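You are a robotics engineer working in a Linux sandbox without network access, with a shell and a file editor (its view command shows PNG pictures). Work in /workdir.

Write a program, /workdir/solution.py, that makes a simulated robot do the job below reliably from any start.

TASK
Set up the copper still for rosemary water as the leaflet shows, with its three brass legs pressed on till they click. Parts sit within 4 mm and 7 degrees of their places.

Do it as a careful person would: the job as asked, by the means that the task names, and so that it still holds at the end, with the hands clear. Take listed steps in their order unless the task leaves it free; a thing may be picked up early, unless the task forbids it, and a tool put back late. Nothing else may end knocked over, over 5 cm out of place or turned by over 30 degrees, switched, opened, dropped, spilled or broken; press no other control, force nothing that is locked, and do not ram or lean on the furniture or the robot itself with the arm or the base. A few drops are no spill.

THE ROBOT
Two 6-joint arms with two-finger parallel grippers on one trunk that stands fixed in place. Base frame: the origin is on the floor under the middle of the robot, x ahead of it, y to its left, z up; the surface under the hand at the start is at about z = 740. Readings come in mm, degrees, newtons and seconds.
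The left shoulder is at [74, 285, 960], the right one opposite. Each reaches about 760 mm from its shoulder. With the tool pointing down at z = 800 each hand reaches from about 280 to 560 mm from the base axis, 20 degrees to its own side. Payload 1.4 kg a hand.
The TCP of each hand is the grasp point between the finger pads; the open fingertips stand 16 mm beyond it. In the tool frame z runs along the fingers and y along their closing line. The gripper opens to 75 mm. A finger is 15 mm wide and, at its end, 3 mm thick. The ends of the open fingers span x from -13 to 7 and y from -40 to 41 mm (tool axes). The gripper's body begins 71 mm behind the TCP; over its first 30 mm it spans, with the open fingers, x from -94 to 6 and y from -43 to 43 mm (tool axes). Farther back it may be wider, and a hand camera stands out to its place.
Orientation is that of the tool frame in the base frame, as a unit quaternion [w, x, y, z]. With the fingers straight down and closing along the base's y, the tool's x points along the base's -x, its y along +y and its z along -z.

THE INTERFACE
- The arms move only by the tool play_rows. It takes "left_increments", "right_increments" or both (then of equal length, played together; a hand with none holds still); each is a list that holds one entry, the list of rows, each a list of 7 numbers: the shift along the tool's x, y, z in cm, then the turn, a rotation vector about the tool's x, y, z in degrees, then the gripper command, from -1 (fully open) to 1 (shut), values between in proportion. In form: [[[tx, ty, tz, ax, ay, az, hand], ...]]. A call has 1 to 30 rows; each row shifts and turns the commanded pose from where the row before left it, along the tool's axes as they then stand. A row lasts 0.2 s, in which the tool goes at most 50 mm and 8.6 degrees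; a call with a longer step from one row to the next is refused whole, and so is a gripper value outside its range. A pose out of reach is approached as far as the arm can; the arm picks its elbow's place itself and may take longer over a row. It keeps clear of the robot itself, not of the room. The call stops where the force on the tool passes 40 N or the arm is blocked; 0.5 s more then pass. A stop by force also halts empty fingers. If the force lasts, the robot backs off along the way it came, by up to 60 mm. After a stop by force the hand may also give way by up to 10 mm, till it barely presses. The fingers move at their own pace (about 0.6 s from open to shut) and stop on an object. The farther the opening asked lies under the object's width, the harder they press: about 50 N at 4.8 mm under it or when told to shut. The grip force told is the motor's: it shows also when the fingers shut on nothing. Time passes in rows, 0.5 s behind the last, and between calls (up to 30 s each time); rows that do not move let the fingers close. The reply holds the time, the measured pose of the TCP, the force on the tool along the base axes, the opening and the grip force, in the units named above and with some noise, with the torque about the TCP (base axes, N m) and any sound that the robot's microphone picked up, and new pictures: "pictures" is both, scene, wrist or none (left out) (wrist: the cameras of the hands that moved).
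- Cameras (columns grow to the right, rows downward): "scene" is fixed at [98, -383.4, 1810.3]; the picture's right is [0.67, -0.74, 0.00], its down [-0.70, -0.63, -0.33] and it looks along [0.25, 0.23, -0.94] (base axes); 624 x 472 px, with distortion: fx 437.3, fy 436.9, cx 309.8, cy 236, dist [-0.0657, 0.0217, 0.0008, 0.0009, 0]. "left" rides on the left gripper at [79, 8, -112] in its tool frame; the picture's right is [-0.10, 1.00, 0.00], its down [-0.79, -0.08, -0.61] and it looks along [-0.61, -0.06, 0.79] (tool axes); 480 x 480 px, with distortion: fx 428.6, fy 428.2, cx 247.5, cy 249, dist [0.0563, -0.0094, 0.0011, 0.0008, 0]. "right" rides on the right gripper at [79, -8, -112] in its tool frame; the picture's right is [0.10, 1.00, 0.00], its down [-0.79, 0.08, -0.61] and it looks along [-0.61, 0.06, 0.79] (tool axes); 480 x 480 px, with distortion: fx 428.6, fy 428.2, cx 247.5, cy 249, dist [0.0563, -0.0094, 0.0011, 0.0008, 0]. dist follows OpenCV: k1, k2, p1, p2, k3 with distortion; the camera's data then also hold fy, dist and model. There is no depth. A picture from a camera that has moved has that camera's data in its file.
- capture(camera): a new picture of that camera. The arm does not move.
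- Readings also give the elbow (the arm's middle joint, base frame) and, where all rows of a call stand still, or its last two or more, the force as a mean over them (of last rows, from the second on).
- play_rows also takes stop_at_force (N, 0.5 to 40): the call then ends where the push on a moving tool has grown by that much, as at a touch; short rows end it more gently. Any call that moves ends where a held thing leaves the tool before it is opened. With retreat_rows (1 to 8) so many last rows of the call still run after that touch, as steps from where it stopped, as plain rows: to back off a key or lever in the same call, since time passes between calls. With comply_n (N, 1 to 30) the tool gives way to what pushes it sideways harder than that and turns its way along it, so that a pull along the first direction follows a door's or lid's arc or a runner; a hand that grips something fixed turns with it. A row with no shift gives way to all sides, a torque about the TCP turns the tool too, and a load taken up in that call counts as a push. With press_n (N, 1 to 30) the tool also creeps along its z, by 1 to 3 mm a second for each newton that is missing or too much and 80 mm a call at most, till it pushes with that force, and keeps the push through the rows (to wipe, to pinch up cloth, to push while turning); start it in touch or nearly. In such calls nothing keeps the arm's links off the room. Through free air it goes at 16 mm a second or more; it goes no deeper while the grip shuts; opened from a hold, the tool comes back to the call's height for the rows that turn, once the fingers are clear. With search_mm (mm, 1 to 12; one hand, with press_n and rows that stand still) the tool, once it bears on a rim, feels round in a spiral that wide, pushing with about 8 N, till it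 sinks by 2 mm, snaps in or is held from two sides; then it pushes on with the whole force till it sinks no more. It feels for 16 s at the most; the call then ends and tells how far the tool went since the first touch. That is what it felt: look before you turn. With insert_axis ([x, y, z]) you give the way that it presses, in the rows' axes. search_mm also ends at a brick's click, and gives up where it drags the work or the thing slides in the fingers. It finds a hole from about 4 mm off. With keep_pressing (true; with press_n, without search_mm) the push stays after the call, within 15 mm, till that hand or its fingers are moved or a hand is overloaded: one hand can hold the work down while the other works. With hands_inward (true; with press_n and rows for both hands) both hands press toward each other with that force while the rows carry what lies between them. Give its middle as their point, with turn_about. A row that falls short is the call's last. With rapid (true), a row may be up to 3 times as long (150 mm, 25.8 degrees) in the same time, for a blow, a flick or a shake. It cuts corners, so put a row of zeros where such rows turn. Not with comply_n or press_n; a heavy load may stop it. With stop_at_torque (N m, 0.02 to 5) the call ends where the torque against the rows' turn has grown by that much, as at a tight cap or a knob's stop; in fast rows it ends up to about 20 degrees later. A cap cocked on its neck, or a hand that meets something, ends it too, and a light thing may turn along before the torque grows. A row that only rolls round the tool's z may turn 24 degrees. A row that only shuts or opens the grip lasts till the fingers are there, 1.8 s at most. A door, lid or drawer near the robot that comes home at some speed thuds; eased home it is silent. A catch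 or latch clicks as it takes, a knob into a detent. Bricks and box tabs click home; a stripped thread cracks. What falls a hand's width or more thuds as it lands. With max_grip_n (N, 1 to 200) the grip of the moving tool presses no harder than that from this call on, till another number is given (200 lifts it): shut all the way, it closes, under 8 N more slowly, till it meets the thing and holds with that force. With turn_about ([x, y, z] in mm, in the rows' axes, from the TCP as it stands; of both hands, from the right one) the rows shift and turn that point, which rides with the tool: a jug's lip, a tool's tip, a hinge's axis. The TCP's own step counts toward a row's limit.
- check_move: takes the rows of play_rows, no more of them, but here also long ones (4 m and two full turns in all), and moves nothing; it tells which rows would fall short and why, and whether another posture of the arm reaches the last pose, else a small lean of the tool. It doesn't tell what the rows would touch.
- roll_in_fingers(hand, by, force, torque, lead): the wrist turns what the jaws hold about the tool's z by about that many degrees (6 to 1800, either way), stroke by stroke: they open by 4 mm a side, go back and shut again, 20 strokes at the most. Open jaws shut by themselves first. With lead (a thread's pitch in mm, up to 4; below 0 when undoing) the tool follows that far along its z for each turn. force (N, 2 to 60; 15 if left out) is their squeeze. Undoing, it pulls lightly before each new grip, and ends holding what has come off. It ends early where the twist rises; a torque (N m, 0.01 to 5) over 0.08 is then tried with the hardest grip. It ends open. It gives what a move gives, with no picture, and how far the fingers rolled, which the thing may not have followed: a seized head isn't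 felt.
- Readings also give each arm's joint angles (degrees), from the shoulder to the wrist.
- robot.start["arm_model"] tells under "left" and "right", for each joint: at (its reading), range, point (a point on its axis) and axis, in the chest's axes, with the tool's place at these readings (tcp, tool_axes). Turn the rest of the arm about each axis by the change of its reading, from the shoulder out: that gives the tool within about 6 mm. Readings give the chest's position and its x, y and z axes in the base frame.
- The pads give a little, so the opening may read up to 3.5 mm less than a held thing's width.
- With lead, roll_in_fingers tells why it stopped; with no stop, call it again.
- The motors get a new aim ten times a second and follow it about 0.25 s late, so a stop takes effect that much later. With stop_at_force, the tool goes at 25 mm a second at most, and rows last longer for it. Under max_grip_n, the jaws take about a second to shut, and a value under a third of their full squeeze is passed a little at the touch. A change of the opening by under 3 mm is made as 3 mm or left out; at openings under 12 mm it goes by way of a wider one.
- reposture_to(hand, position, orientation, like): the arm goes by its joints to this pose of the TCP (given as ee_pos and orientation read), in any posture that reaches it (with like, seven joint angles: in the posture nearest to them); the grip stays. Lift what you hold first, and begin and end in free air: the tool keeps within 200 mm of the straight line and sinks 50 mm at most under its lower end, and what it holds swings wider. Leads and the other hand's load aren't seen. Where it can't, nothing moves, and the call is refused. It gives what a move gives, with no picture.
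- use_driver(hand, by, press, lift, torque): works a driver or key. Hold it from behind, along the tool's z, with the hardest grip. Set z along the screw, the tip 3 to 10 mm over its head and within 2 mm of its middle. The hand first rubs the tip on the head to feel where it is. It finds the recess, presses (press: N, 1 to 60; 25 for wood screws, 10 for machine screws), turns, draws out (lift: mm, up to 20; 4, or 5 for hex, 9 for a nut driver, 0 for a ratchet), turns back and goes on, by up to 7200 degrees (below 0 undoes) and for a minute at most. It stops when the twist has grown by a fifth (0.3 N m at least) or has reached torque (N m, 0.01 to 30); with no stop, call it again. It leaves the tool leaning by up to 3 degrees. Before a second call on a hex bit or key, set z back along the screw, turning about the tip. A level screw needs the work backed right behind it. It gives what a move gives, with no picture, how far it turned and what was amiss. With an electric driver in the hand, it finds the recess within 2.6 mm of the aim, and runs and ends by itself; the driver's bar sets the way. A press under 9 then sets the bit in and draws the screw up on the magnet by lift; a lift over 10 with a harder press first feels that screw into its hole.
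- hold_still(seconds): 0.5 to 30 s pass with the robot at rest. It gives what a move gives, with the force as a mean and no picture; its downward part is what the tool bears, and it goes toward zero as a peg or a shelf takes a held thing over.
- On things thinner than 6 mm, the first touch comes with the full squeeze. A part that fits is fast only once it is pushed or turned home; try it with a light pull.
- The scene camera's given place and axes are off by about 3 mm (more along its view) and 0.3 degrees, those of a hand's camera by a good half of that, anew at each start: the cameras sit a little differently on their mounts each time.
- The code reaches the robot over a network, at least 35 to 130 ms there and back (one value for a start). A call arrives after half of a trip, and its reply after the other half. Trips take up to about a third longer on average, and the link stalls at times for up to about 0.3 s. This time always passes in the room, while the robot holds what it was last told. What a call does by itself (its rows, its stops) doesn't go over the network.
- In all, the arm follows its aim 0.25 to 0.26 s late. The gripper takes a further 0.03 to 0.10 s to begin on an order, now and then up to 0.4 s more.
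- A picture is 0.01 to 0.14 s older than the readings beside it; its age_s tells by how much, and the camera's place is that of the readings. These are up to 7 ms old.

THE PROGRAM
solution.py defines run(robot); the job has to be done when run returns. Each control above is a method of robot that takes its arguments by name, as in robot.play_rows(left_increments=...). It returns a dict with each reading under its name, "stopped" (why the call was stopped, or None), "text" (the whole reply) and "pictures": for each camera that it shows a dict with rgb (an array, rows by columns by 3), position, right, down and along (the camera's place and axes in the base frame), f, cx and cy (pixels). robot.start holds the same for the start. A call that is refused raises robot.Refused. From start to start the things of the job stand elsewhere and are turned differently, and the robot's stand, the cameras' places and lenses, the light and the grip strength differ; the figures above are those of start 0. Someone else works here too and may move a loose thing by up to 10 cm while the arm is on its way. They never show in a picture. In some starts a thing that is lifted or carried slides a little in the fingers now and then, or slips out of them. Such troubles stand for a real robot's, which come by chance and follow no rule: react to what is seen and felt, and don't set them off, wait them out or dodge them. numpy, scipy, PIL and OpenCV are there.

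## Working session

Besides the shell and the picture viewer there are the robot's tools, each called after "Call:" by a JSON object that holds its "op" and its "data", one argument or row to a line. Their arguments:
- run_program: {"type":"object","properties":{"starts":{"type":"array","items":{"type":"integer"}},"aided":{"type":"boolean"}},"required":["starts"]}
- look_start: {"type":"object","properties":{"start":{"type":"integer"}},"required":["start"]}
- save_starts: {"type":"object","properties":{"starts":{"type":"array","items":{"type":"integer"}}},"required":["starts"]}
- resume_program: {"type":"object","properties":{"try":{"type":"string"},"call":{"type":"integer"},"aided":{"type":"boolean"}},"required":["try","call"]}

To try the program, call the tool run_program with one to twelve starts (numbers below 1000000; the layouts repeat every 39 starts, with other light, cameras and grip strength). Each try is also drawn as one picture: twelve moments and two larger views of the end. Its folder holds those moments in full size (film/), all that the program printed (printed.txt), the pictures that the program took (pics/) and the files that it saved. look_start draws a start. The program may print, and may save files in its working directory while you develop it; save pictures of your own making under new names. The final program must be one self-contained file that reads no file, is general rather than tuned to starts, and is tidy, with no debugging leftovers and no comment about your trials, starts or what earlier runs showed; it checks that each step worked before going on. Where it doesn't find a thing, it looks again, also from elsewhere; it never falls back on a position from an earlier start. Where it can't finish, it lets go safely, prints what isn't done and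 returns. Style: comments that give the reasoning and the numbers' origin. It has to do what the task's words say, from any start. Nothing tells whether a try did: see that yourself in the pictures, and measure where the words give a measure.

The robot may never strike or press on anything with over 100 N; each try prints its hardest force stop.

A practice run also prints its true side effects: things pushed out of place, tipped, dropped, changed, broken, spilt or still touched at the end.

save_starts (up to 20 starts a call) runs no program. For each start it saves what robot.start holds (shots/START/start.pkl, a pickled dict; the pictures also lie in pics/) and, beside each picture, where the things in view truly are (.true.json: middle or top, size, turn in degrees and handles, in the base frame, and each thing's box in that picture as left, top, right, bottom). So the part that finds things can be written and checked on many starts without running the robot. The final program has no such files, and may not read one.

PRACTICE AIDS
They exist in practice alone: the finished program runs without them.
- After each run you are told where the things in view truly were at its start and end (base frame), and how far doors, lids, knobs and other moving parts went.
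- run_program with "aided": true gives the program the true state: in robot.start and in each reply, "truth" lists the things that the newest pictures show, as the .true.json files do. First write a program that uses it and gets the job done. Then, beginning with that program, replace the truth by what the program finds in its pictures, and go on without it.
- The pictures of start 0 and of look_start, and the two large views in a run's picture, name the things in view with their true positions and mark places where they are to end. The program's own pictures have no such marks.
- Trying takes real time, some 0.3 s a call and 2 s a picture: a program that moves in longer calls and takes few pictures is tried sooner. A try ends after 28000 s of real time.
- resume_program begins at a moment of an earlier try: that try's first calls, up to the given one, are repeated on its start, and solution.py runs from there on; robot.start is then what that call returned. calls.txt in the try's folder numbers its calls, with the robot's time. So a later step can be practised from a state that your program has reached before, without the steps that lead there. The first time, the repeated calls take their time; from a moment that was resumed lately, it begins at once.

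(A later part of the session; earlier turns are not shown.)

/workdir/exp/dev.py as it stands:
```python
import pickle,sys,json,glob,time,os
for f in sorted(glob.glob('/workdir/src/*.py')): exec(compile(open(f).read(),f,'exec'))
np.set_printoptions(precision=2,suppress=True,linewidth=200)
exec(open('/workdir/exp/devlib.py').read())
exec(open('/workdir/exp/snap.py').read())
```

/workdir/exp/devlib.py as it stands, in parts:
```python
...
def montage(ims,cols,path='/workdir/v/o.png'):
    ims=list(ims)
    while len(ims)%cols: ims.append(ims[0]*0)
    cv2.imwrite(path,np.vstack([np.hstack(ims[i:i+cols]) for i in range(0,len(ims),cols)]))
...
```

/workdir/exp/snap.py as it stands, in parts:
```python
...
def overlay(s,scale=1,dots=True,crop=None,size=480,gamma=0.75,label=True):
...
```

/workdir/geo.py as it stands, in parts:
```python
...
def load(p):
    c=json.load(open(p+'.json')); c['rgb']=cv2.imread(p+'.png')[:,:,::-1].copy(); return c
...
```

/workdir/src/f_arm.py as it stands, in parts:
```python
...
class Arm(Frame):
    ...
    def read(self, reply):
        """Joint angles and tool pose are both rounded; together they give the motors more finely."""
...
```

Call:
{"op": "run_program", "data": {
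  "starts": [1,3,7,9,12,14,23,27,30,35,36,38],
  "aided": true
}}

```text
start 1: the program ran to its end; ended at 157 s after 78 calls; force stops 0; side effects: none; picture: runs/013_start1/film.png
truly, at the start (base frame, mm): still plinth middle [443.0, -90.0, 764.0], turned -90.0 degrees; copper boiler middle [503.0, 132.0, 783.0], turned -90.0 degrees; red seal middle [388.0, 135.0, 753.0], turned -90.0 degrees; copper column middle [461.0, 390.0, 765.0], turned 8.0 degrees; herb basket middle [296.0, 142.0, 780.0], turned -90.0 degrees; red seal middle [395.0, 344.0, 745.0], turned 118.0 degrees; copper dome middle [335.0, 238.0, 779.0], turned -28.0 degrees; blue bottle middle [257.0, -100.0, 775.0], turned -63.0 degrees; drip cone middle [449.0, -448.0, 764.0], turned -136.0 degrees; cooler cradle middle [492.0, -315.0, 756.0], turned -70.0 degrees; copper coil middle [485.0, -519.0, 787.0], turned 29.0 degrees; arched pipe middle [303.0, -90.0, 785.0], turned -90.0 degrees; dial thermometer middle [358.0, -436.0, 763.0], turned -81.0 degrees; brass leg middle [383.0, -280.0, 798.0], turned -90.0 degrees; brass leg middle [383.0, -326.0, 798.0], turned -90.0 degrees; brass leg middle [383.0, -372.0, 798.0], turned -90.0 degrees
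truly, at the end (base frame, mm): still plinth middle [443.0, -90.0, 764.0], turned -90.0 degrees; copper boiler middle [503.0, 132.0, 783.0], turned -90.0 degrees; red seal middle [388.0, 135.0, 753.0], turned -90.0 degrees; copper column middle [461.0, 390.0, 765.0], turned 8.0 degrees; herb basket middle [296.0, 142.0, 780.0], turned -90.0 degrees; red seal middle [395.0, 344.0, 745.0], turned 118.0 degrees; copper dome middle [335.0, 238.0, 779.0], turned -28.0 degrees; blue bottle middle [257.0, -100.0, 775.0], turned -63.0 degrees; drip cone middle [449.0, -448.0, 764.0], turned -136.0 degrees; cooler cradle middle [492.0, -315.0, 756.0], turned -70.0 degrees; copper cooler middle [274.0, -503.0, 776.0], turned 157.0 degrees; copper coil middle [485.0, -519.0, 787.0], turned 29.0 degrees; arched pipe middle [303.0, -90.0, 785.0], turned -90.0 degrees; dial thermometer middle [358.0, -436.0, 763.0], turned -81.0 degrees; brass leg middle [383.0, -280.0, 798.0], turned -90.0 degrees; brass leg middle [383.0, -326.0, 798.0], turned -90.0 degrees

start 3: the program ran to its end; ended at 162 s after 80 calls; force stops 0; side effects: none; picture: runs/013_start3/film.png
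truly, at the start (base frame, mm): still plinth middle [393.0, -140.0, 764.0], turned -90.0 degrees; copper boiler middle [453.0, 82.0, 783.0], turned -90.0 degrees; red seal middle [338.0, 85.0, 753.0], turned -90.0 degrees; copper column middle [598.0, 183.0, 765.0], turned -89.0 degrees; herb basket middle [255.0, 111.0, 780.0], turned -23.0 degrees; red seal middle [305.0, 278.0, 750.0], turned 3.0 degrees; copper dome middle [389.0, 190.0, 779.0], turned -63.0 degrees; blue bottle middle [206.0, -144.0, 775.0], turned 126.0 degrees; drip cone middle [279.0, -409.0, 764.0], turned 44.0 degrees; cooler cradle middle [430.0, -362.0, 756.0], turned -2.0 degrees; copper cooler middle [419.0, -482.0, 778.0], turned 28.0 degrees; copper coil middle [299.0, -548.0, 787.0], turned 26.0 degrees; arched pipe middle [253.0, -140.0, 785.0], turned -90.0 degrees; dial thermometer middle [487.0, -571.0, 755.0], turned -4.0 degrees; brass leg middle [333.0, -330.0, 798.0], turned -90.0 degrees; brass leg middle [333.0, -376.0, 798.0], turned -90.0 degrees
truly, at the end (base frame, mm): still plinth middle [393.0, -140.0, 764.0], turned -90.0 degrees; copper boiler middle [453.0, 82.0, 783.0], turned -90.0 degrees; red seal middle [338.0, 85.0, 753.0], turned -90.0 degrees; copper column middle [598.0, 183.0, 765.0], turned -89.0 degrees; herb basket middle [255.0, 111.0, 780.0], turned -23.0 degrees; red seal middle [305.0, 278.0, 750.0], turned 3.0 degrees; copper dome middle [389.0, 190.0, 779.0], turned -63.0 degrees; blue bottle middle [206.0, -144.0, 775.0], turned 126.0 degrees; drip cone middle [279.0, -409.0, 764.0], turned 44.0 degrees; cooler cradle middle [430.0, -362.0, 756.0], turned -2.0 degrees; copper cooler middle [419.0, -482.0, 778.0], turned 28.0 degrees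; copper coil middle [299.0, -548.0, 787.0], turned 26.0 degrees; arched pipe middle [253.0, -140.0, 785.0], turned -90.0 degrees; dial thermometer middle [487.0, -571.0, 755.0], turned -4.0 degrees; brass leg middle [333.0, -330.0, 798.0], turned -90.0 degrees; brass leg middle [333.0, -376.0, 798.0], turned -90.0 degrees

start 7: the program ran to its end; ended at 156 s after 81 calls; force stops 0; side effects: none; picture: runs/013_start7/film.png
truly, at the start (base frame, mm): still plinth middle [493.0, -140.0, 764.0], turned -90.0 degrees; copper boiler middle [553.0, 82.0, 783.0], turned -90.0 degrees; red seal middle [454.0, 120.0, 753.0], turned -94.0 degrees; copper column middle [700.0, 175.0, 765.0], turned -90.0 degrees; herb basket middle [346.0, 92.0, 780.0], turned -90.0 degrees; red seal middle [336.0, 177.0, 753.0], turned -169.0 degrees; copper dome middle [490.0, 352.0, 764.0], turned -109.0 degrees; blue bottle middle [360.0, -358.0, 775.0], turned -146.0 degrees; cooler cradle middle [550.0, -372.0, 756.0], turned -90.0 degrees; copper cooler middle [460.0, -550.0, 776.0], turned -52.0 degrees; arched pipe middle [353.0, -140.0, 785.0], turned -90.0 degrees; dial thermometer middle [300.0, -414.0, 763.0], turned 0.0 degrees; brass leg middle [433.0, -330.0, 798.0], turned -90.0 degrees; brass leg middle [433.0, -376.0, 798.0], turned -90.0 degrees; brass leg middle [433.0, -422.0, 798.0], turned -90.0 degrees; still kit board middle [458.0, -140.0, 754.0], turned -90.0 degrees
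truly, at the end (base frame, mm): still plinth middle [493.0, -140.0, 764.0], turned -90.0 degrees; copper boiler middle [553.0, 82.0, 783.0], turned -90.0 degrees; red seal middle [454.0, 120.0, 753.0], turned -94.0 degrees; copper column middle [700.0, 175.0, 765.0], turned -90.0 degrees; herb basket middle [346.0, 92.0, 780.0], turned -90.0 degrees; red seal middle [336.0, 177.0, 753.0], turned -169.0 degrees; copper dome middle [490.0, 352.0, 764.0], turned -109.0 degrees; cooler cradle middle [550.0, -372.0, 756.0], turned -90.0 degrees; copper cooler middle [460.0, -550.0, 776.0], turned -52.0 degrees; arched pipe middle [353.0, -140.0, 785.0], turned -90.0 degrees; brass leg middle [433.0, -422.0, 798.0], turned -90.0 degrees; still kit board middle [458.0, -140.0, 754.0], turned -90.0 degrees

start 9: the program ran to its end; ended at 157 s after 80 calls; force stops 0; side effects: none; picture: runs/013_start9/film.png
truly, at the start (base frame, mm): still plinth middle [587.0, -60.0, 764.0], turned -95.0 degrees; copper boiler middle [603.0, 182.0, 783.0], turned -90.0 degrees; red seal middle [493.0, 205.0, 753.0], turned 27.0 degrees; copper column middle [668.0, 443.0, 765.0], turned -12.0 degrees; herb basket middle [384.0, 208.0, 780.0], turned -18.0 degrees; red seal middle [368.0, 375.0, 751.0], turned -34.0 degrees; copper dome middle [516.0, 377.0, 775.0], turned -76.0 degrees; blue bottle middle [354.0, -157.0, 775.0], turned 86.0 degrees; drip cone middle [548.0, -450.0, 756.0], turned 173.0 degrees; cooler cradle middle [574.0, -284.0, 756.0], turned -25.0 degrees; copper cooler middle [409.0, -468.0, 774.0], turned -165.0 degrees; copper coil middle [632.0, -450.0, 787.0], turned 146.0 degrees; arched pipe middle [403.0, -40.0, 785.0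], turned -90.0 degrees; dial thermometer middle [458.0, -375.0, 763.0], turned -21.0 degrees; brass leg middle [483.0, -230.0, 798.0], turned -90.0 degrees; brass leg middle [483.0, -276.0, 798.0], turned -90.0 degrees
truly, at the end (base frame, mm): still plinth middle [587.0, -60.0, 764.0], turned -95.0 degrees; copper boiler middle [603.0, 182.0, 783.0], turned -90.0 degrees; red seal middle [493.0, 205.0, 753.0], turned 27.0 degrees; copper column middle [668.0, 443.0, 765.0], turned -12.0 degrees; herb basket middle [384.0, 208.0, 780.0], turned -18.0 degrees; red seal middle [368.0, 375.0, 751.0], turned -34.0 degrees; copper dome middle [516.0, 377.0, 775.0], turned -76.0 degrees; blue bottle middle [354.0, -157.0, 775.0], turned 86.0 degrees; drip cone middle [548.0, -450.0, 756.0], turned 173.0 degrees; cooler cradle middle [574.0, -284.0, 756.0], turned -25.0 degrees; copper cooler middle [409.0, -468.0, 774.0], turned -165.0 degrees; copper coil middle [632.0, -450.0, 787.0], turned 146.0 degrees; arched pipe middle [403.0, -40.0, 785.0], turned -90.0 degrees; dial thermometer middle [458.0, -375.0, 763.0], turned -21.0 degrees; brass leg middle [483.0, -230.0, 798.0], turned -90.0 degrees; brass leg middle [483.0, -276.0, 798.0], turned -90.0 degrees

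start 12: the program ran to its end; ended at 161 s after 79 calls; force stops 0; side effects: none; picture: runs/013_start12/film.png
truly, at the start (base frame, mm): still plinth middle [393.0, -90.0, 764.0], turned -90.0 degrees; copper boiler middle [453.0, 132.0, 783.0], turned -90.0 degrees; red seal middle [338.0, 135.0, 753.0], turned -90.0 degrees; copper column middle [472.0, 336.0, 771.0], turned -67.0 degrees; herb basket middle [246.0, 142.0, 780.0], turned -90.0 degrees; red seal middle [344.0, 265.0, 753.0], turned -58.0 degrees; copper dome middle [229.0, 333.0, 771.0], turned 126.0 degrees; blue bottle middle [203.0, -274.0, 775.0], turned 55.0 degrees; drip cone middle [248.0, -355.0, 767.0], turned -90.0 degrees; cooler cradle middle [473.0, -304.0, 756.0], turned 83.0 degrees; copper cooler middle [309.0, -524.0, 770.0], turned -140.0 degrees; copper coil middle [270.0, -422.0, 795.0], turned -178.0 degrees; arched pipe middle [253.0, -90.0, 785.0], turned -90.0 degrees; dial thermometer middle [206.0, -499.0, 755.0], turned -166.0 degrees; brass leg middle [333.0, -280.0, 798.0], turned -90.0 degrees; brass leg middle [333.0, -326.0, 798.0], turned -90.0 degrees
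truly, at the end (base frame, mm): still plinth middle [393.0, -90.0, 764.0], turned -90.0 degrees; copper boiler middle [453.0, 132.0, 783.0], turned -90.0 degrees; red seal middle [338.0, 135.0, 753.0], turned -90.0 degrees; copper column middle [472.0, 336.0, 771.0], turned -67.0 degrees; herb basket middle [246.0, 142.0, 780.0], turned -90.0 degrees; red seal middle [344.0, 265.0, 753.0], turned -58.0 degrees; copper dome middle [229.0, 333.0, 771.0], turned 126.0 degrees; blue bottle middle [203.0, -274.0, 775.0], turned 55.0 degrees; drip cone middle [248.0, -355.0, 767.0], turned -90.0 degrees; cooler cradle middle [473.0, -304.0, 756.0], turned 83.0 degrees; copper cooler middle [309.0, -524.0, 770.0], turned -140.0 degrees; copper coil middle [270.0, -422.0, 795.0], turned -178.0 degrees; arched pipe middle [253.0, -90.0, 785.0], turned -90.0 degrees; dial thermometer middle [206.0, -499.0, 755.0], turned -166.0 degrees; brass leg middle [333.0, -280.0, 798.0], turned -90.0 degrees; brass leg middle [333.0, -326.0, 798.0], turned -90.0 degrees

start 14: the program ran to its end; ended at 150 s after 81 calls; force stops 0; side effects: none; picture: runs/013_start14/film.png
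truly, at the start (base frame, mm): still plinth middle [493.0, -90.0, 764.0], turned -90.0 degrees; copper boiler middle [553.0, 132.0, 783.0], turned -90.0 degrees; red seal middle [438.0, 135.0, 753.0], turned -90.0 degrees; copper column middle [562.0, 292.0, 779.0], turned -103.0 degrees; herb basket middle [357.0, 160.0, 780.0], turned 8.0 degrees; red seal middle [324.0, 244.0, 753.0], turned -54.0 degrees; copper dome middle [453.0, 402.0, 764.0], turned 9.0 degrees; blue bottle middle [259.0, -319.0, 757.0], turned 90.0 degrees; drip cone middle [387.0, -364.0, 764.0], turned -72.0 degrees; cooler cradle middle [525.0, -316.0, 756.0], turned -42.0 degrees; copper cooler middle [380.0, -519.0, 774.0], turned -80.0 degrees; copper coil middle [614.0, -468.0, 795.0], turned 173.0 degrees; arched pipe middle [353.0, -90.0, 785.0], turned -90.0 degrees; dial thermometer middle [466.0, -516.0, 755.0], turned -143.0 degrees; brass leg middle [433.0, -280.0, 798.0], turned -90.0 degrees; brass leg middle [433.0, -326.0, 798.0], turned -90.0 degrees
truly, at the end (base frame, mm): still plinth middle [493.0, -90.0, 764.0], turned -90.0 degrees; copper boiler middle [553.0, 132.0, 783.0], turned -90.0 degrees; red seal middle [438.0, 135.0, 753.0], turned -90.0 degrees; copper column middle [562.0, 292.0, 779.0], turned -103.0 degrees; herb basket middle [357.0, 160.0, 780.0], turned 8.0 degrees; red seal middle [324.0, 244.0, 753.0], turned -54.0 degrees; copper dome middle [453.0, 402.0, 764.0], turned 9.0 degrees; blue bottle middle [259.0, -319.0, 757.0], turned 90.0 degrees; drip cone middle [387.0, -364.0, 764.0], turned -72.0 degrees; cooler cradle middle [525.0, -316.0, 756.0], turned -42.0 degrees; copper cooler middle [380.0, -519.0, 774.0], turned -80.0 degrees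; copper coil middle [614.0, -468.0, 795.0], turned 173.0 degrees; arched pipe middle [353.0, -90.0, 785.0], turned -90.0 degrees; dial thermometer middle [466.0, -516.0, 755.0], turned -143.0 degrees; brass leg middle [433.0, -280.0, 798.0], turned -90.0 degrees; brass leg middle [433.0, -326.0, 798.0], turned -90.0 degrees

start 23: the program ran to its end; ended at 150 s after 80 calls; force stops 0; side effects: none; picture: runs/013_start23/film.png
truly, at the start (base frame, mm): still plinth middle [443.0, 10.0, 764.0], turned -90.0 degrees; copper boiler middle [503.0, 232.0, 783.0], turned -90.0 degrees; red seal middle [388.0, 235.0, 753.0], turned -90.0 degrees; copper column middle [338.0, 439.0, 771.0], turned 8.0 degrees; herb basket middle [296.0, 242.0, 780.0], turned -90.0 degrees; red seal middle [283.0, 323.0, 753.0], turned 116.0 degrees; copper dome middle [421.0, 394.0, 779.0], turned 66.0 degrees; blue bottle middle [250.0, 29.0, 775.0], turned 85.0 degrees; drip cone middle [358.0, -389.0, 764.0], turned 87.0 degrees; cooler cradle middle [483.0, -231.0, 756.0], turned 53.0 degrees; copper cooler middle [580.0, -408.0, 775.0], turned 39.0 degrees; copper coil middle [462.0, -373.0, 769.0], turned 157.0 degrees; arched pipe middle [303.0, 10.0, 785.0], turned -90.0 degrees; dial thermometer middle [244.0, -381.0, 755.0], turned 148.0 degrees; brass leg middle [383.0, -180.0, 798.0], turned -90.0 degrees; brass leg middle [383.0, -226.0, 798.0], turned -90.0 degrees
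truly, at the end (base frame, mm): still plinth middle [443.0, 10.0, 764.0], turned -90.0 degrees; copper boiler middle [503.0, 232.0, 783.0], turned -90.0 degrees; red seal middle [388.0, 235.0, 753.0], turned -90.0 degrees; copper column middle [338.0, 439.0, 771.0], turned 8.0 degrees; herb basket middle [296.0, 242.0, 780.0], turned -90.0 degrees; red seal middle [283.0, 323.0, 753.0], turned 116.0 degrees; copper dome middle [421.0, 394.0, 779.0], turned 66.0 degrees; blue bottle middle [250.0, 29.0, 775.0], turned 85.0 degrees; drip cone middle [358.0, -389.0, 764.0], turned 87.0 degrees; cooler cradle middle [483.0, -231.0, 756.0], turned 53.0 degrees; copper cooler middle [580.0, -408.0, 775.0], turned 39.0 degrees; copper coil middle [462.0, -373.0, 769.0], turned 157.0 degrees; arched pipe middle [303.0, 10.0, 785.0], turned -90.0 degrees; dial thermometer middle [244.0, -381.0, 755.0], turned 148.0 degrees; brass leg middle [383.0, -180.0, 798.0], turned -90.0 degrees; brass leg middle [383.0, -226.0, 798.0], turned -90.0 degrees

start 27: the program ran to its end; ended at 157 s after 79 calls; force stops 0; side effects: none; picture: runs/013_start27/film.png
truly, at the start (base frame, mm): still plinth middle [443.0, 10.0, 764.0], turned -90.0 degrees; copper boiler middle [503.0, 232.0, 783.0], turned -90.0 degrees; red seal middle [370.0, 257.0, 753.0], turned -147.0 degrees; copper column middle [405.0, 491.0, 765.0], turned -5.0 degrees; herb basket middle [296.0, 242.0, 780.0], turned -90.0 degrees; red seal middle [301.0, 394.0, 753.0], turned -142.0 degrees; copper dome middle [562.0, 417.0, 775.0], turned -167.0 degrees; blue bottle middle [269.0, -101.0, 775.0], turned 95.0 degrees; drip cone middle [324.0, -419.0, 756.0], turned -106.0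 degrees; cooler cradle middle [520.0, -237.0, 756.0], turned 109.0 degrees; copper cooler middle [479.0, -374.0, 778.0], turned 151.0 degrees; copper coil middle [262.0, -397.0, 787.0], turned 66.0 degrees; arched pipe middle [303.0, 10.0, 785.0], turned -90.0 degrees; dial thermometer middle [377.0, -320.0, 763.0], turned -122.0 degrees; brass leg middle [383.0, -180.0, 798.0], turned -90.0 degrees; brass leg middle [383.0, -226.0, 798.0], turned -90.0 degrees
truly, at the end (base frame, mm): still plinth middle [443.0, 10.0, 764.0], turned -90.0 degrees; copper boiler middle [503.0, 232.0, 783.0], turned -90.0 degrees; red seal middle [370.0, 257.0, 753.0], turned -147.0 degrees; copper column middle [405.0, 491.0, 765.0], turned -5.0 degrees; herb basket middle [296.0, 242.0, 780.0], turned -90.0 degrees; red seal middle [301.0, 394.0, 753.0], turned -142.0 degrees; copper dome middle [562.0, 417.0, 775.0], turned -167.0 degrees; blue bottle middle [269.0, -101.0, 775.0], turned 95.0 degrees; drip cone middle [324.0, -419.0, 756.0], turned -106.0 degrees; cooler cradle middle [520.0, -237.0, 756.0], turned 109.0 degrees; copper cooler middle [479.0, -374.0, 778.0], turned 151.0 degrees; copper coil middle [262.0, -397.0, 787.0], turned 66.0 degrees; arched pipe middle [303.0, 10.0, 785.0], turned -90.0 degrees; dial thermometer middle [377.0, -320.0, 763.0], turned -122.0 degrees; brass leg middle [383.0, -180.0, 798.0], turned -90.0 degrees; brass leg middle [383.0, -226.0, 798.0], turned -90.0 degrees

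start 30: the program ran to its end; ended at 153 s after 80 calls; force stops 0; side effects: none; picture: runs/013_start30/film.png
truly, at the start (base frame, mm): still plinth middle [551.0, -28.0, 764.0], turned 87.0 degrees; copper boiler middle [553.0, 182.0, 783.0], turned -90.0 degrees; red seal middle [449.0, 204.0, 753.0], turned -116.0 degrees; copper column middle [694.0, 303.0, 765.0], turned 90.0 degrees; herb basket middle [346.0, 192.0, 780.0], turned -90.0 degrees; red seal middle [336.0, 350.0, 753.0], turned 24.0 degrees; copper dome middle [478.0, 321.0, 779.0], turned 41.0 degrees; blue bottle middle [329.0, -147.0, 775.0], turned -95.0 degrees; drip cone middle [393.0, -368.0, 764.0], turned -69.0 degrees; cooler cradle middle [559.0, -283.0, 756.0], turned 89.0 degrees; copper cooler middle [458.0, -463.0, 774.0], turned -8.0 degrees; copper coil middle [300.0, -369.0, 795.0], turned -92.0 degrees; arched pipe middle [353.0, -40.0, 785.0], turned -90.0 degrees; dial thermometer middle [578.0, -470.0, 755.0], turned 50.0 degrees; brass leg middle [433.0, -230.0, 798.0], turned -90.0 degrees; brass leg middle [433.0, -276.0, 798.0], turned -90.0 degrees
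truly, at the end (base frame, mm): still plinth middle [551.0, -28.0, 764.0], turned 87.0 degrees; copper boiler middle [553.0, 182.0, 783.0], turned -90.0 degrees; red seal middle [449.0, 204.0, 753.0], turned -116.0 degrees; copper column middle [694.0, 303.0, 765.0], turned 90.0 degrees; herb basket middle [346.0, 192.0, 780.0], turned -90.0 degrees; red seal middle [336.0, 350.0, 753.0], turned 24.0 degrees; copper dome middle [478.0, 321.0, 779.0], turned 41.0 degrees; blue bottle middle [329.0, -147.0, 775.0], turned -95.0 degrees; drip cone middle [393.0, -368.0, 764.0], turned -69.0 degrees; cooler cradle middle [559.0, -283.0, 756.0], turned 89.0 degrees; copper cooler middle [458.0, -463.0, 774.0], turned -8.0 degrees; copper coil middle [300.0, -369.0, 795.0], turned -92.0 degrees; arched pipe middle [353.0, -40.0, 785.0], turned -90.0 degrees; dial thermometer middle [578.0, -470.0, 755.0], turned 50.0 degrees; brass leg middle [433.0, -230.0, 798.0], turned -90.0 degrees; brass leg middle [433.0, -276.0, 798.0], turned -90.0 degrees

start 35: the program ran to its end; ended at 156 s after 80 calls; force stops 0; side effects: none; picture: runs/013_start35/film.png
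truly, at the start (base frame, mm): still plinth middle [435.0, 70.0, 764.0], turned -86.0 degrees; copper boiler middle [453.0, 282.0, 783.0], turned -90.0 degrees; red seal middle [338.0, 285.0, 753.0], turned -90.0 degrees; copper column middle [310.0, 484.0, 771.0], turned 43.0 degrees; herb basket middle [264.0, 324.0, 780.0], turned -47.0 degrees; red seal middle [268.0, 395.0, 753.0], turned -90.0 degrees; copper dome middle [419.0, 479.0, 775.0], turned 108.0 degrees; blue bottle middle [206.0, -6.0, 775.0], turned 143.0 degrees; drip cone middle [302.0, -220.0, 759.0], turned 136.0 degrees; cooler cradle middle [450.0, -172.0, 756.0], turned -90.0 degrees; copper cooler middle [500.0, -372.0, 770.0], turned 179.0 degrees; copper coil middle [301.0, -293.0, 769.0], turned 172.0 degrees; arched pipe middle [253.0, 60.0, 785.0], turned -90.0 degrees; dial thermometer middle [422.0, -340.0, 753.0], turned -24.0 degrees; brass leg middle [333.0, -130.0, 798.0], turned -90.0 degrees; brass leg middle [333.0, -176.0, 798.0], turned -90.0 degrees
truly, at the end (base frame, mm): still plinth middle [435.0, 70.0, 764.0], turned -86.0 degrees; copper boiler middle [453.0, 282.0, 783.0], turned -90.0 degrees; red seal middle [338.0, 285.0, 753.0], turned -90.0 degrees; copper column middle [310.0, 484.0, 771.0], turned 43.0 degrees; herb basket middle [264.0, 324.0, 780.0], turned -47.0 degrees; red seal middle [268.0, 395.0, 753.0], turned -90.0 degrees; copper dome middle [419.0, 479.0, 775.0], turned 108.0 degrees; blue bottle middle [206.0, -6.0, 775.0], turned 143.0 degrees; drip cone middle [302.0, -220.0, 759.0], turned 136.0 degrees; cooler cradle middle [450.0, -172.0, 756.0], turned -90.0 degrees; copper cooler middle [500.0, -372.0, 770.0], turned 179.0 degrees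; copper coil middle [301.0, -293.0, 769.0], turned 172.0 degrees; arched pipe middle [253.0, 60.0, 785.0], turned -90.0 degrees; dial thermometer middle [422.0, -340.0, 753.0], turned -24.0 degrees; brass leg middle [333.0, -130.0, 798.0], turned -90.0 degrees; brass leg middle [333.0, -176.0, 798.0], turned -90.0 degrees

start 36: the program ran to its end; ended at 160 s after 81 calls; force stops 0; side effects: none; picture: runs/013_start36/film.png
truly, at the start (base frame, mm): still plinth middle [393.0, -90.0, 764.0], turned -90.0 degrees; copper boiler middle [453.0, 132.0, 783.0], turned -90.0 degrees; red seal middle [317.0, 161.0, 753.0], turned 163.0 degrees; copper column middle [599.0, 260.0, 765.0], turned -88.0 degrees; red seal middle [379.0, 345.0, 745.0], turned -84.0 degrees; copper dome middle [242.0, 420.0, 764.0], turned -117.0 degrees; blue bottle middle [222.0, 31.0, 775.0], turned 93.0 degrees; drip cone middle [527.0, -466.0, 756.0], turned -66.0 degrees; cooler cradle middle [450.0, -322.0, 756.0], turned -90.0 degrees; copper cooler middle [457.0, -470.0, 778.0], turned 82.0 degrees; copper coil middle [362.0, -518.0, 787.0], turned 101.0 degrees; arched pipe middle [253.0, -90.0, 785.0], turned -90.0 degrees; dial thermometer middle [306.0, -455.0, 763.0], turned -123.0 degrees; brass leg middle [333.0, -280.0, 798.0], turned -90.0 degrees; brass leg middle [333.0, -326.0, 798.0], turned -90.0 degrees; brass leg middle [333.0, -372.0, 798.0], turned -90.0 degrees
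truly, at the end (base frame, mm): still plinth middle [393.0, -90.0, 764.0], turned -90.0 degrees; copper boiler middle [453.0, 132.0, 783.0], turned -90.0 degrees; red seal middle [317.0, 161.0, 753.0], turned 163.0 degrees; copper column middle [599.0, 260.0, 765.0], turned -88.0 degrees; herb basket middle [235.0, 159.0, 780.0], turned 141.0 degrees; red seal middle [379.0, 345.0, 745.0], turned -84.0 degrees; copper dome middle [242.0, 420.0, 764.0], turned -117.0 degrees; blue bottle middle [222.0, 31.0, 775.0], turned 93.0 degrees; drip cone middle [527.0, -466.0, 756.0], turned -66.0 degrees; cooler cradle middle [450.0, -322.0, 756.0], turned -90.0 degrees; copper cooler middle [457.0, -470.0, 778.0], turned 82.0 degrees; copper coil middle [362.0, -518.0, 787.0], turned 101.0 degrees; arched pipe middle [253.0, -90.0, 785.0], turned -90.0 degrees; dial thermometer middle [306.0, -455.0, 763.0], turned -123.0 degrees; brass leg middle [333.0, -280.0, 798.0], turned -90.0 degrees; brass leg middle [333.0, -326.0, 798.0], turned -90.0 degrees

start 38: the program ran to its end; ended at 157 s after 76 calls; force stops 0; side effects: none; picture: runs/013_start38/film.png
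truly, at the start (base frame, mm): still plinth middle [430.0, -97.0, 764.0], turned 106.0 degrees; copper boiler middle [503.0, 132.0, 783.0], turned -90.0 degrees; red seal middle [388.0, 135.0, 753.0], turned -90.0 degrees; copper column middle [347.0, 341.0, 771.0], turned -62.0 degrees; herb basket middle [301.0, 159.0, 780.0], turned -131.0 degrees; red seal middle [563.0, 312.0, 750.0], turned 35.0 degrees; copper dome middle [466.0, 331.0, 775.0], turned 7.0 degrees; blue bottle middle [276.0, -309.0, 775.0], turned 68.0 degrees; drip cone middle [482.0, -515.0, 756.0], turned 50.0 degrees; cooler cradle middle [504.0, -338.0, 756.0], turned 166.0 degrees; copper cooler middle [564.0, -456.0, 778.0], turned -108.0 degrees; copper coil middle [336.0, -554.0, 761.0], turned -6.0 degrees; arched pipe middle [303.0, -90.0, 785.0], turned -90.0 degrees; brass leg middle [383.0, -280.0, 798.0], turned -90.0 degrees; brass leg middle [383.0, -326.0, 798.0], turned -90.0 degrees; brass leg middle [383.0, -372.0, 798.0], turned -90.0 degrees
truly, at the end (base frame, mm): still plinth middle [430.0, -97.0, 764.0], turned 106.0 degrees; copper boiler middle [503.0, 132.0, 783.0], turned -90.0 degrees; red seal middle [388.0, 135.0, 753.0], turned -90.0 degrees; copper column middle [347.0, 341.0, 771.0], turned -62.0 degrees; herb basket middle [301.0, 159.0, 780.0], turned -131.0 degrees; red seal middle [563.0, 312.0, 750.0], turned 35.0 degrees; copper dome middle [466.0, 331.0, 775.0], turned 7.0 degrees; blue bottle middle [276.0, -309.0, 775.0], turned 68.0 degrees; drip cone middle [482.0, -515.0, 756.0], turned 50.0 degrees; cooler cradle middle [504.0, -338.0, 756.0], turned 166.0 degrees; copper cooler middle [564.0, -456.0, 778.0], turned -108.0 degrees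; copper coil middle [336.0, -554.0, 761.0], turned -6.0 degrees; arched pipe middle [303.0, -90.0, 785.0], turned -90.0 degrees; brass leg middle [383.0, -280.0, 798.0], turned -90.0 degrees; brass leg middle [383.0, -326.0, 798.0], turned -90.0 degrees; brass leg middle [383.0, -372.0, 798.0], turned -90.0 degrees
```

```bash
cd /workdir; cat > /tmp/a.py <<'E'
exec(open('/workdir/exp/dev.py').read())
L=load('013_start35')
S=[s for s in L['snaps'] if s['tag']!='calib']
montage([overlay(s,size=320,dots=False) for s in S],5)
print(len(S))
E
python /tmp/a.py; grep -v see runs/013_start35/log.txt | tail -32
```

```text
19
[17 41] view [-29.  16. 105.  42.  93.  17.]
[20 48] view [ -31.   41.   64.   79.   89. -104.]
[22 52] view [-57.  -8. 133.  31.  62. -94.]
[25 61] view [-44.  41.  67.  76.  77.  89.]
[28 66] view [ -2.  -5. 134.  28. 124. 102.]
[30 69] view [-33.  13. 108.  43.  91.  93.]
[33 80] view [ 42.  35.  76.  52.  86. -16.]
[35 86] view [ 68.  21. 102.  37. 122. 103.]
[38 91] view [ 36.  46.  59.  67.  77. 107.]
[40 95] view [ 38.   3. 126.  16.  78.  35.]
[43 102] view [ 23.  14. 114.  26.  60. -94.]
[46 107] view [  53.   44.   62.   65.  101. -102.]
[49 113] 270 0 [56. 24. 82. 76. 90. -5.] [ 212.  -99. 1069.]
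[51 115] 440 0 [39. 35. 68. 71. 91.  3.] [ 302. -101. 1045.]
[53 118] 610 0 [32. 24. 87. 44. 94.  7.] [ 330. -124. 1007.]
[55 121] 610 -240 [ 11.   8. 107.  39.  96.  10.] [ 301. -242. 1008.]
[57 123] 440 -240 [ 9. 13. 99. 61. 90. -2.] [ 277. -274. 1043.]
[59 126] 270 -240 [ 17.  -7. 118.  73.  90.   5.] [ 155. -263. 1072.]
[61 129] 270 -480 [-39.   6. 106.  72.  92.  -3.] [ 177. -413. 1070.]
[63 132] 440 -480 [-24.  20.  90.  64.  91.  -0.] [ 284. -410. 1045.]
[65 134] 610 -480 [-20.  14. 101.  39.  88.  -8.] [ 310. -415. 1004.]
[68 140] 270 480 [ 40.   2. 109.  72.  86.   4.] [ 176.  413. 1070.]
[70 142] 440 480 [25. 16. 94. 63. 87.  0.] [ 283.  409. 1048.]
[72 145] 610 480 [ 21.  10. 105.  38.  91.   8.] [ 310.  415. 1007.]
[74 148] 610 240 [ -4.   4. 112.  36.  90.   6.] [ 312.  304. 1004.]
[76 150] 440 240 [-11.  25.  82.  76.  87.   1.] [ 326.  263. 1071.]
[78 153] 270 240 [-24.   4. 110.  79.  85.  11.] [ 218.  275. 1085.]
```

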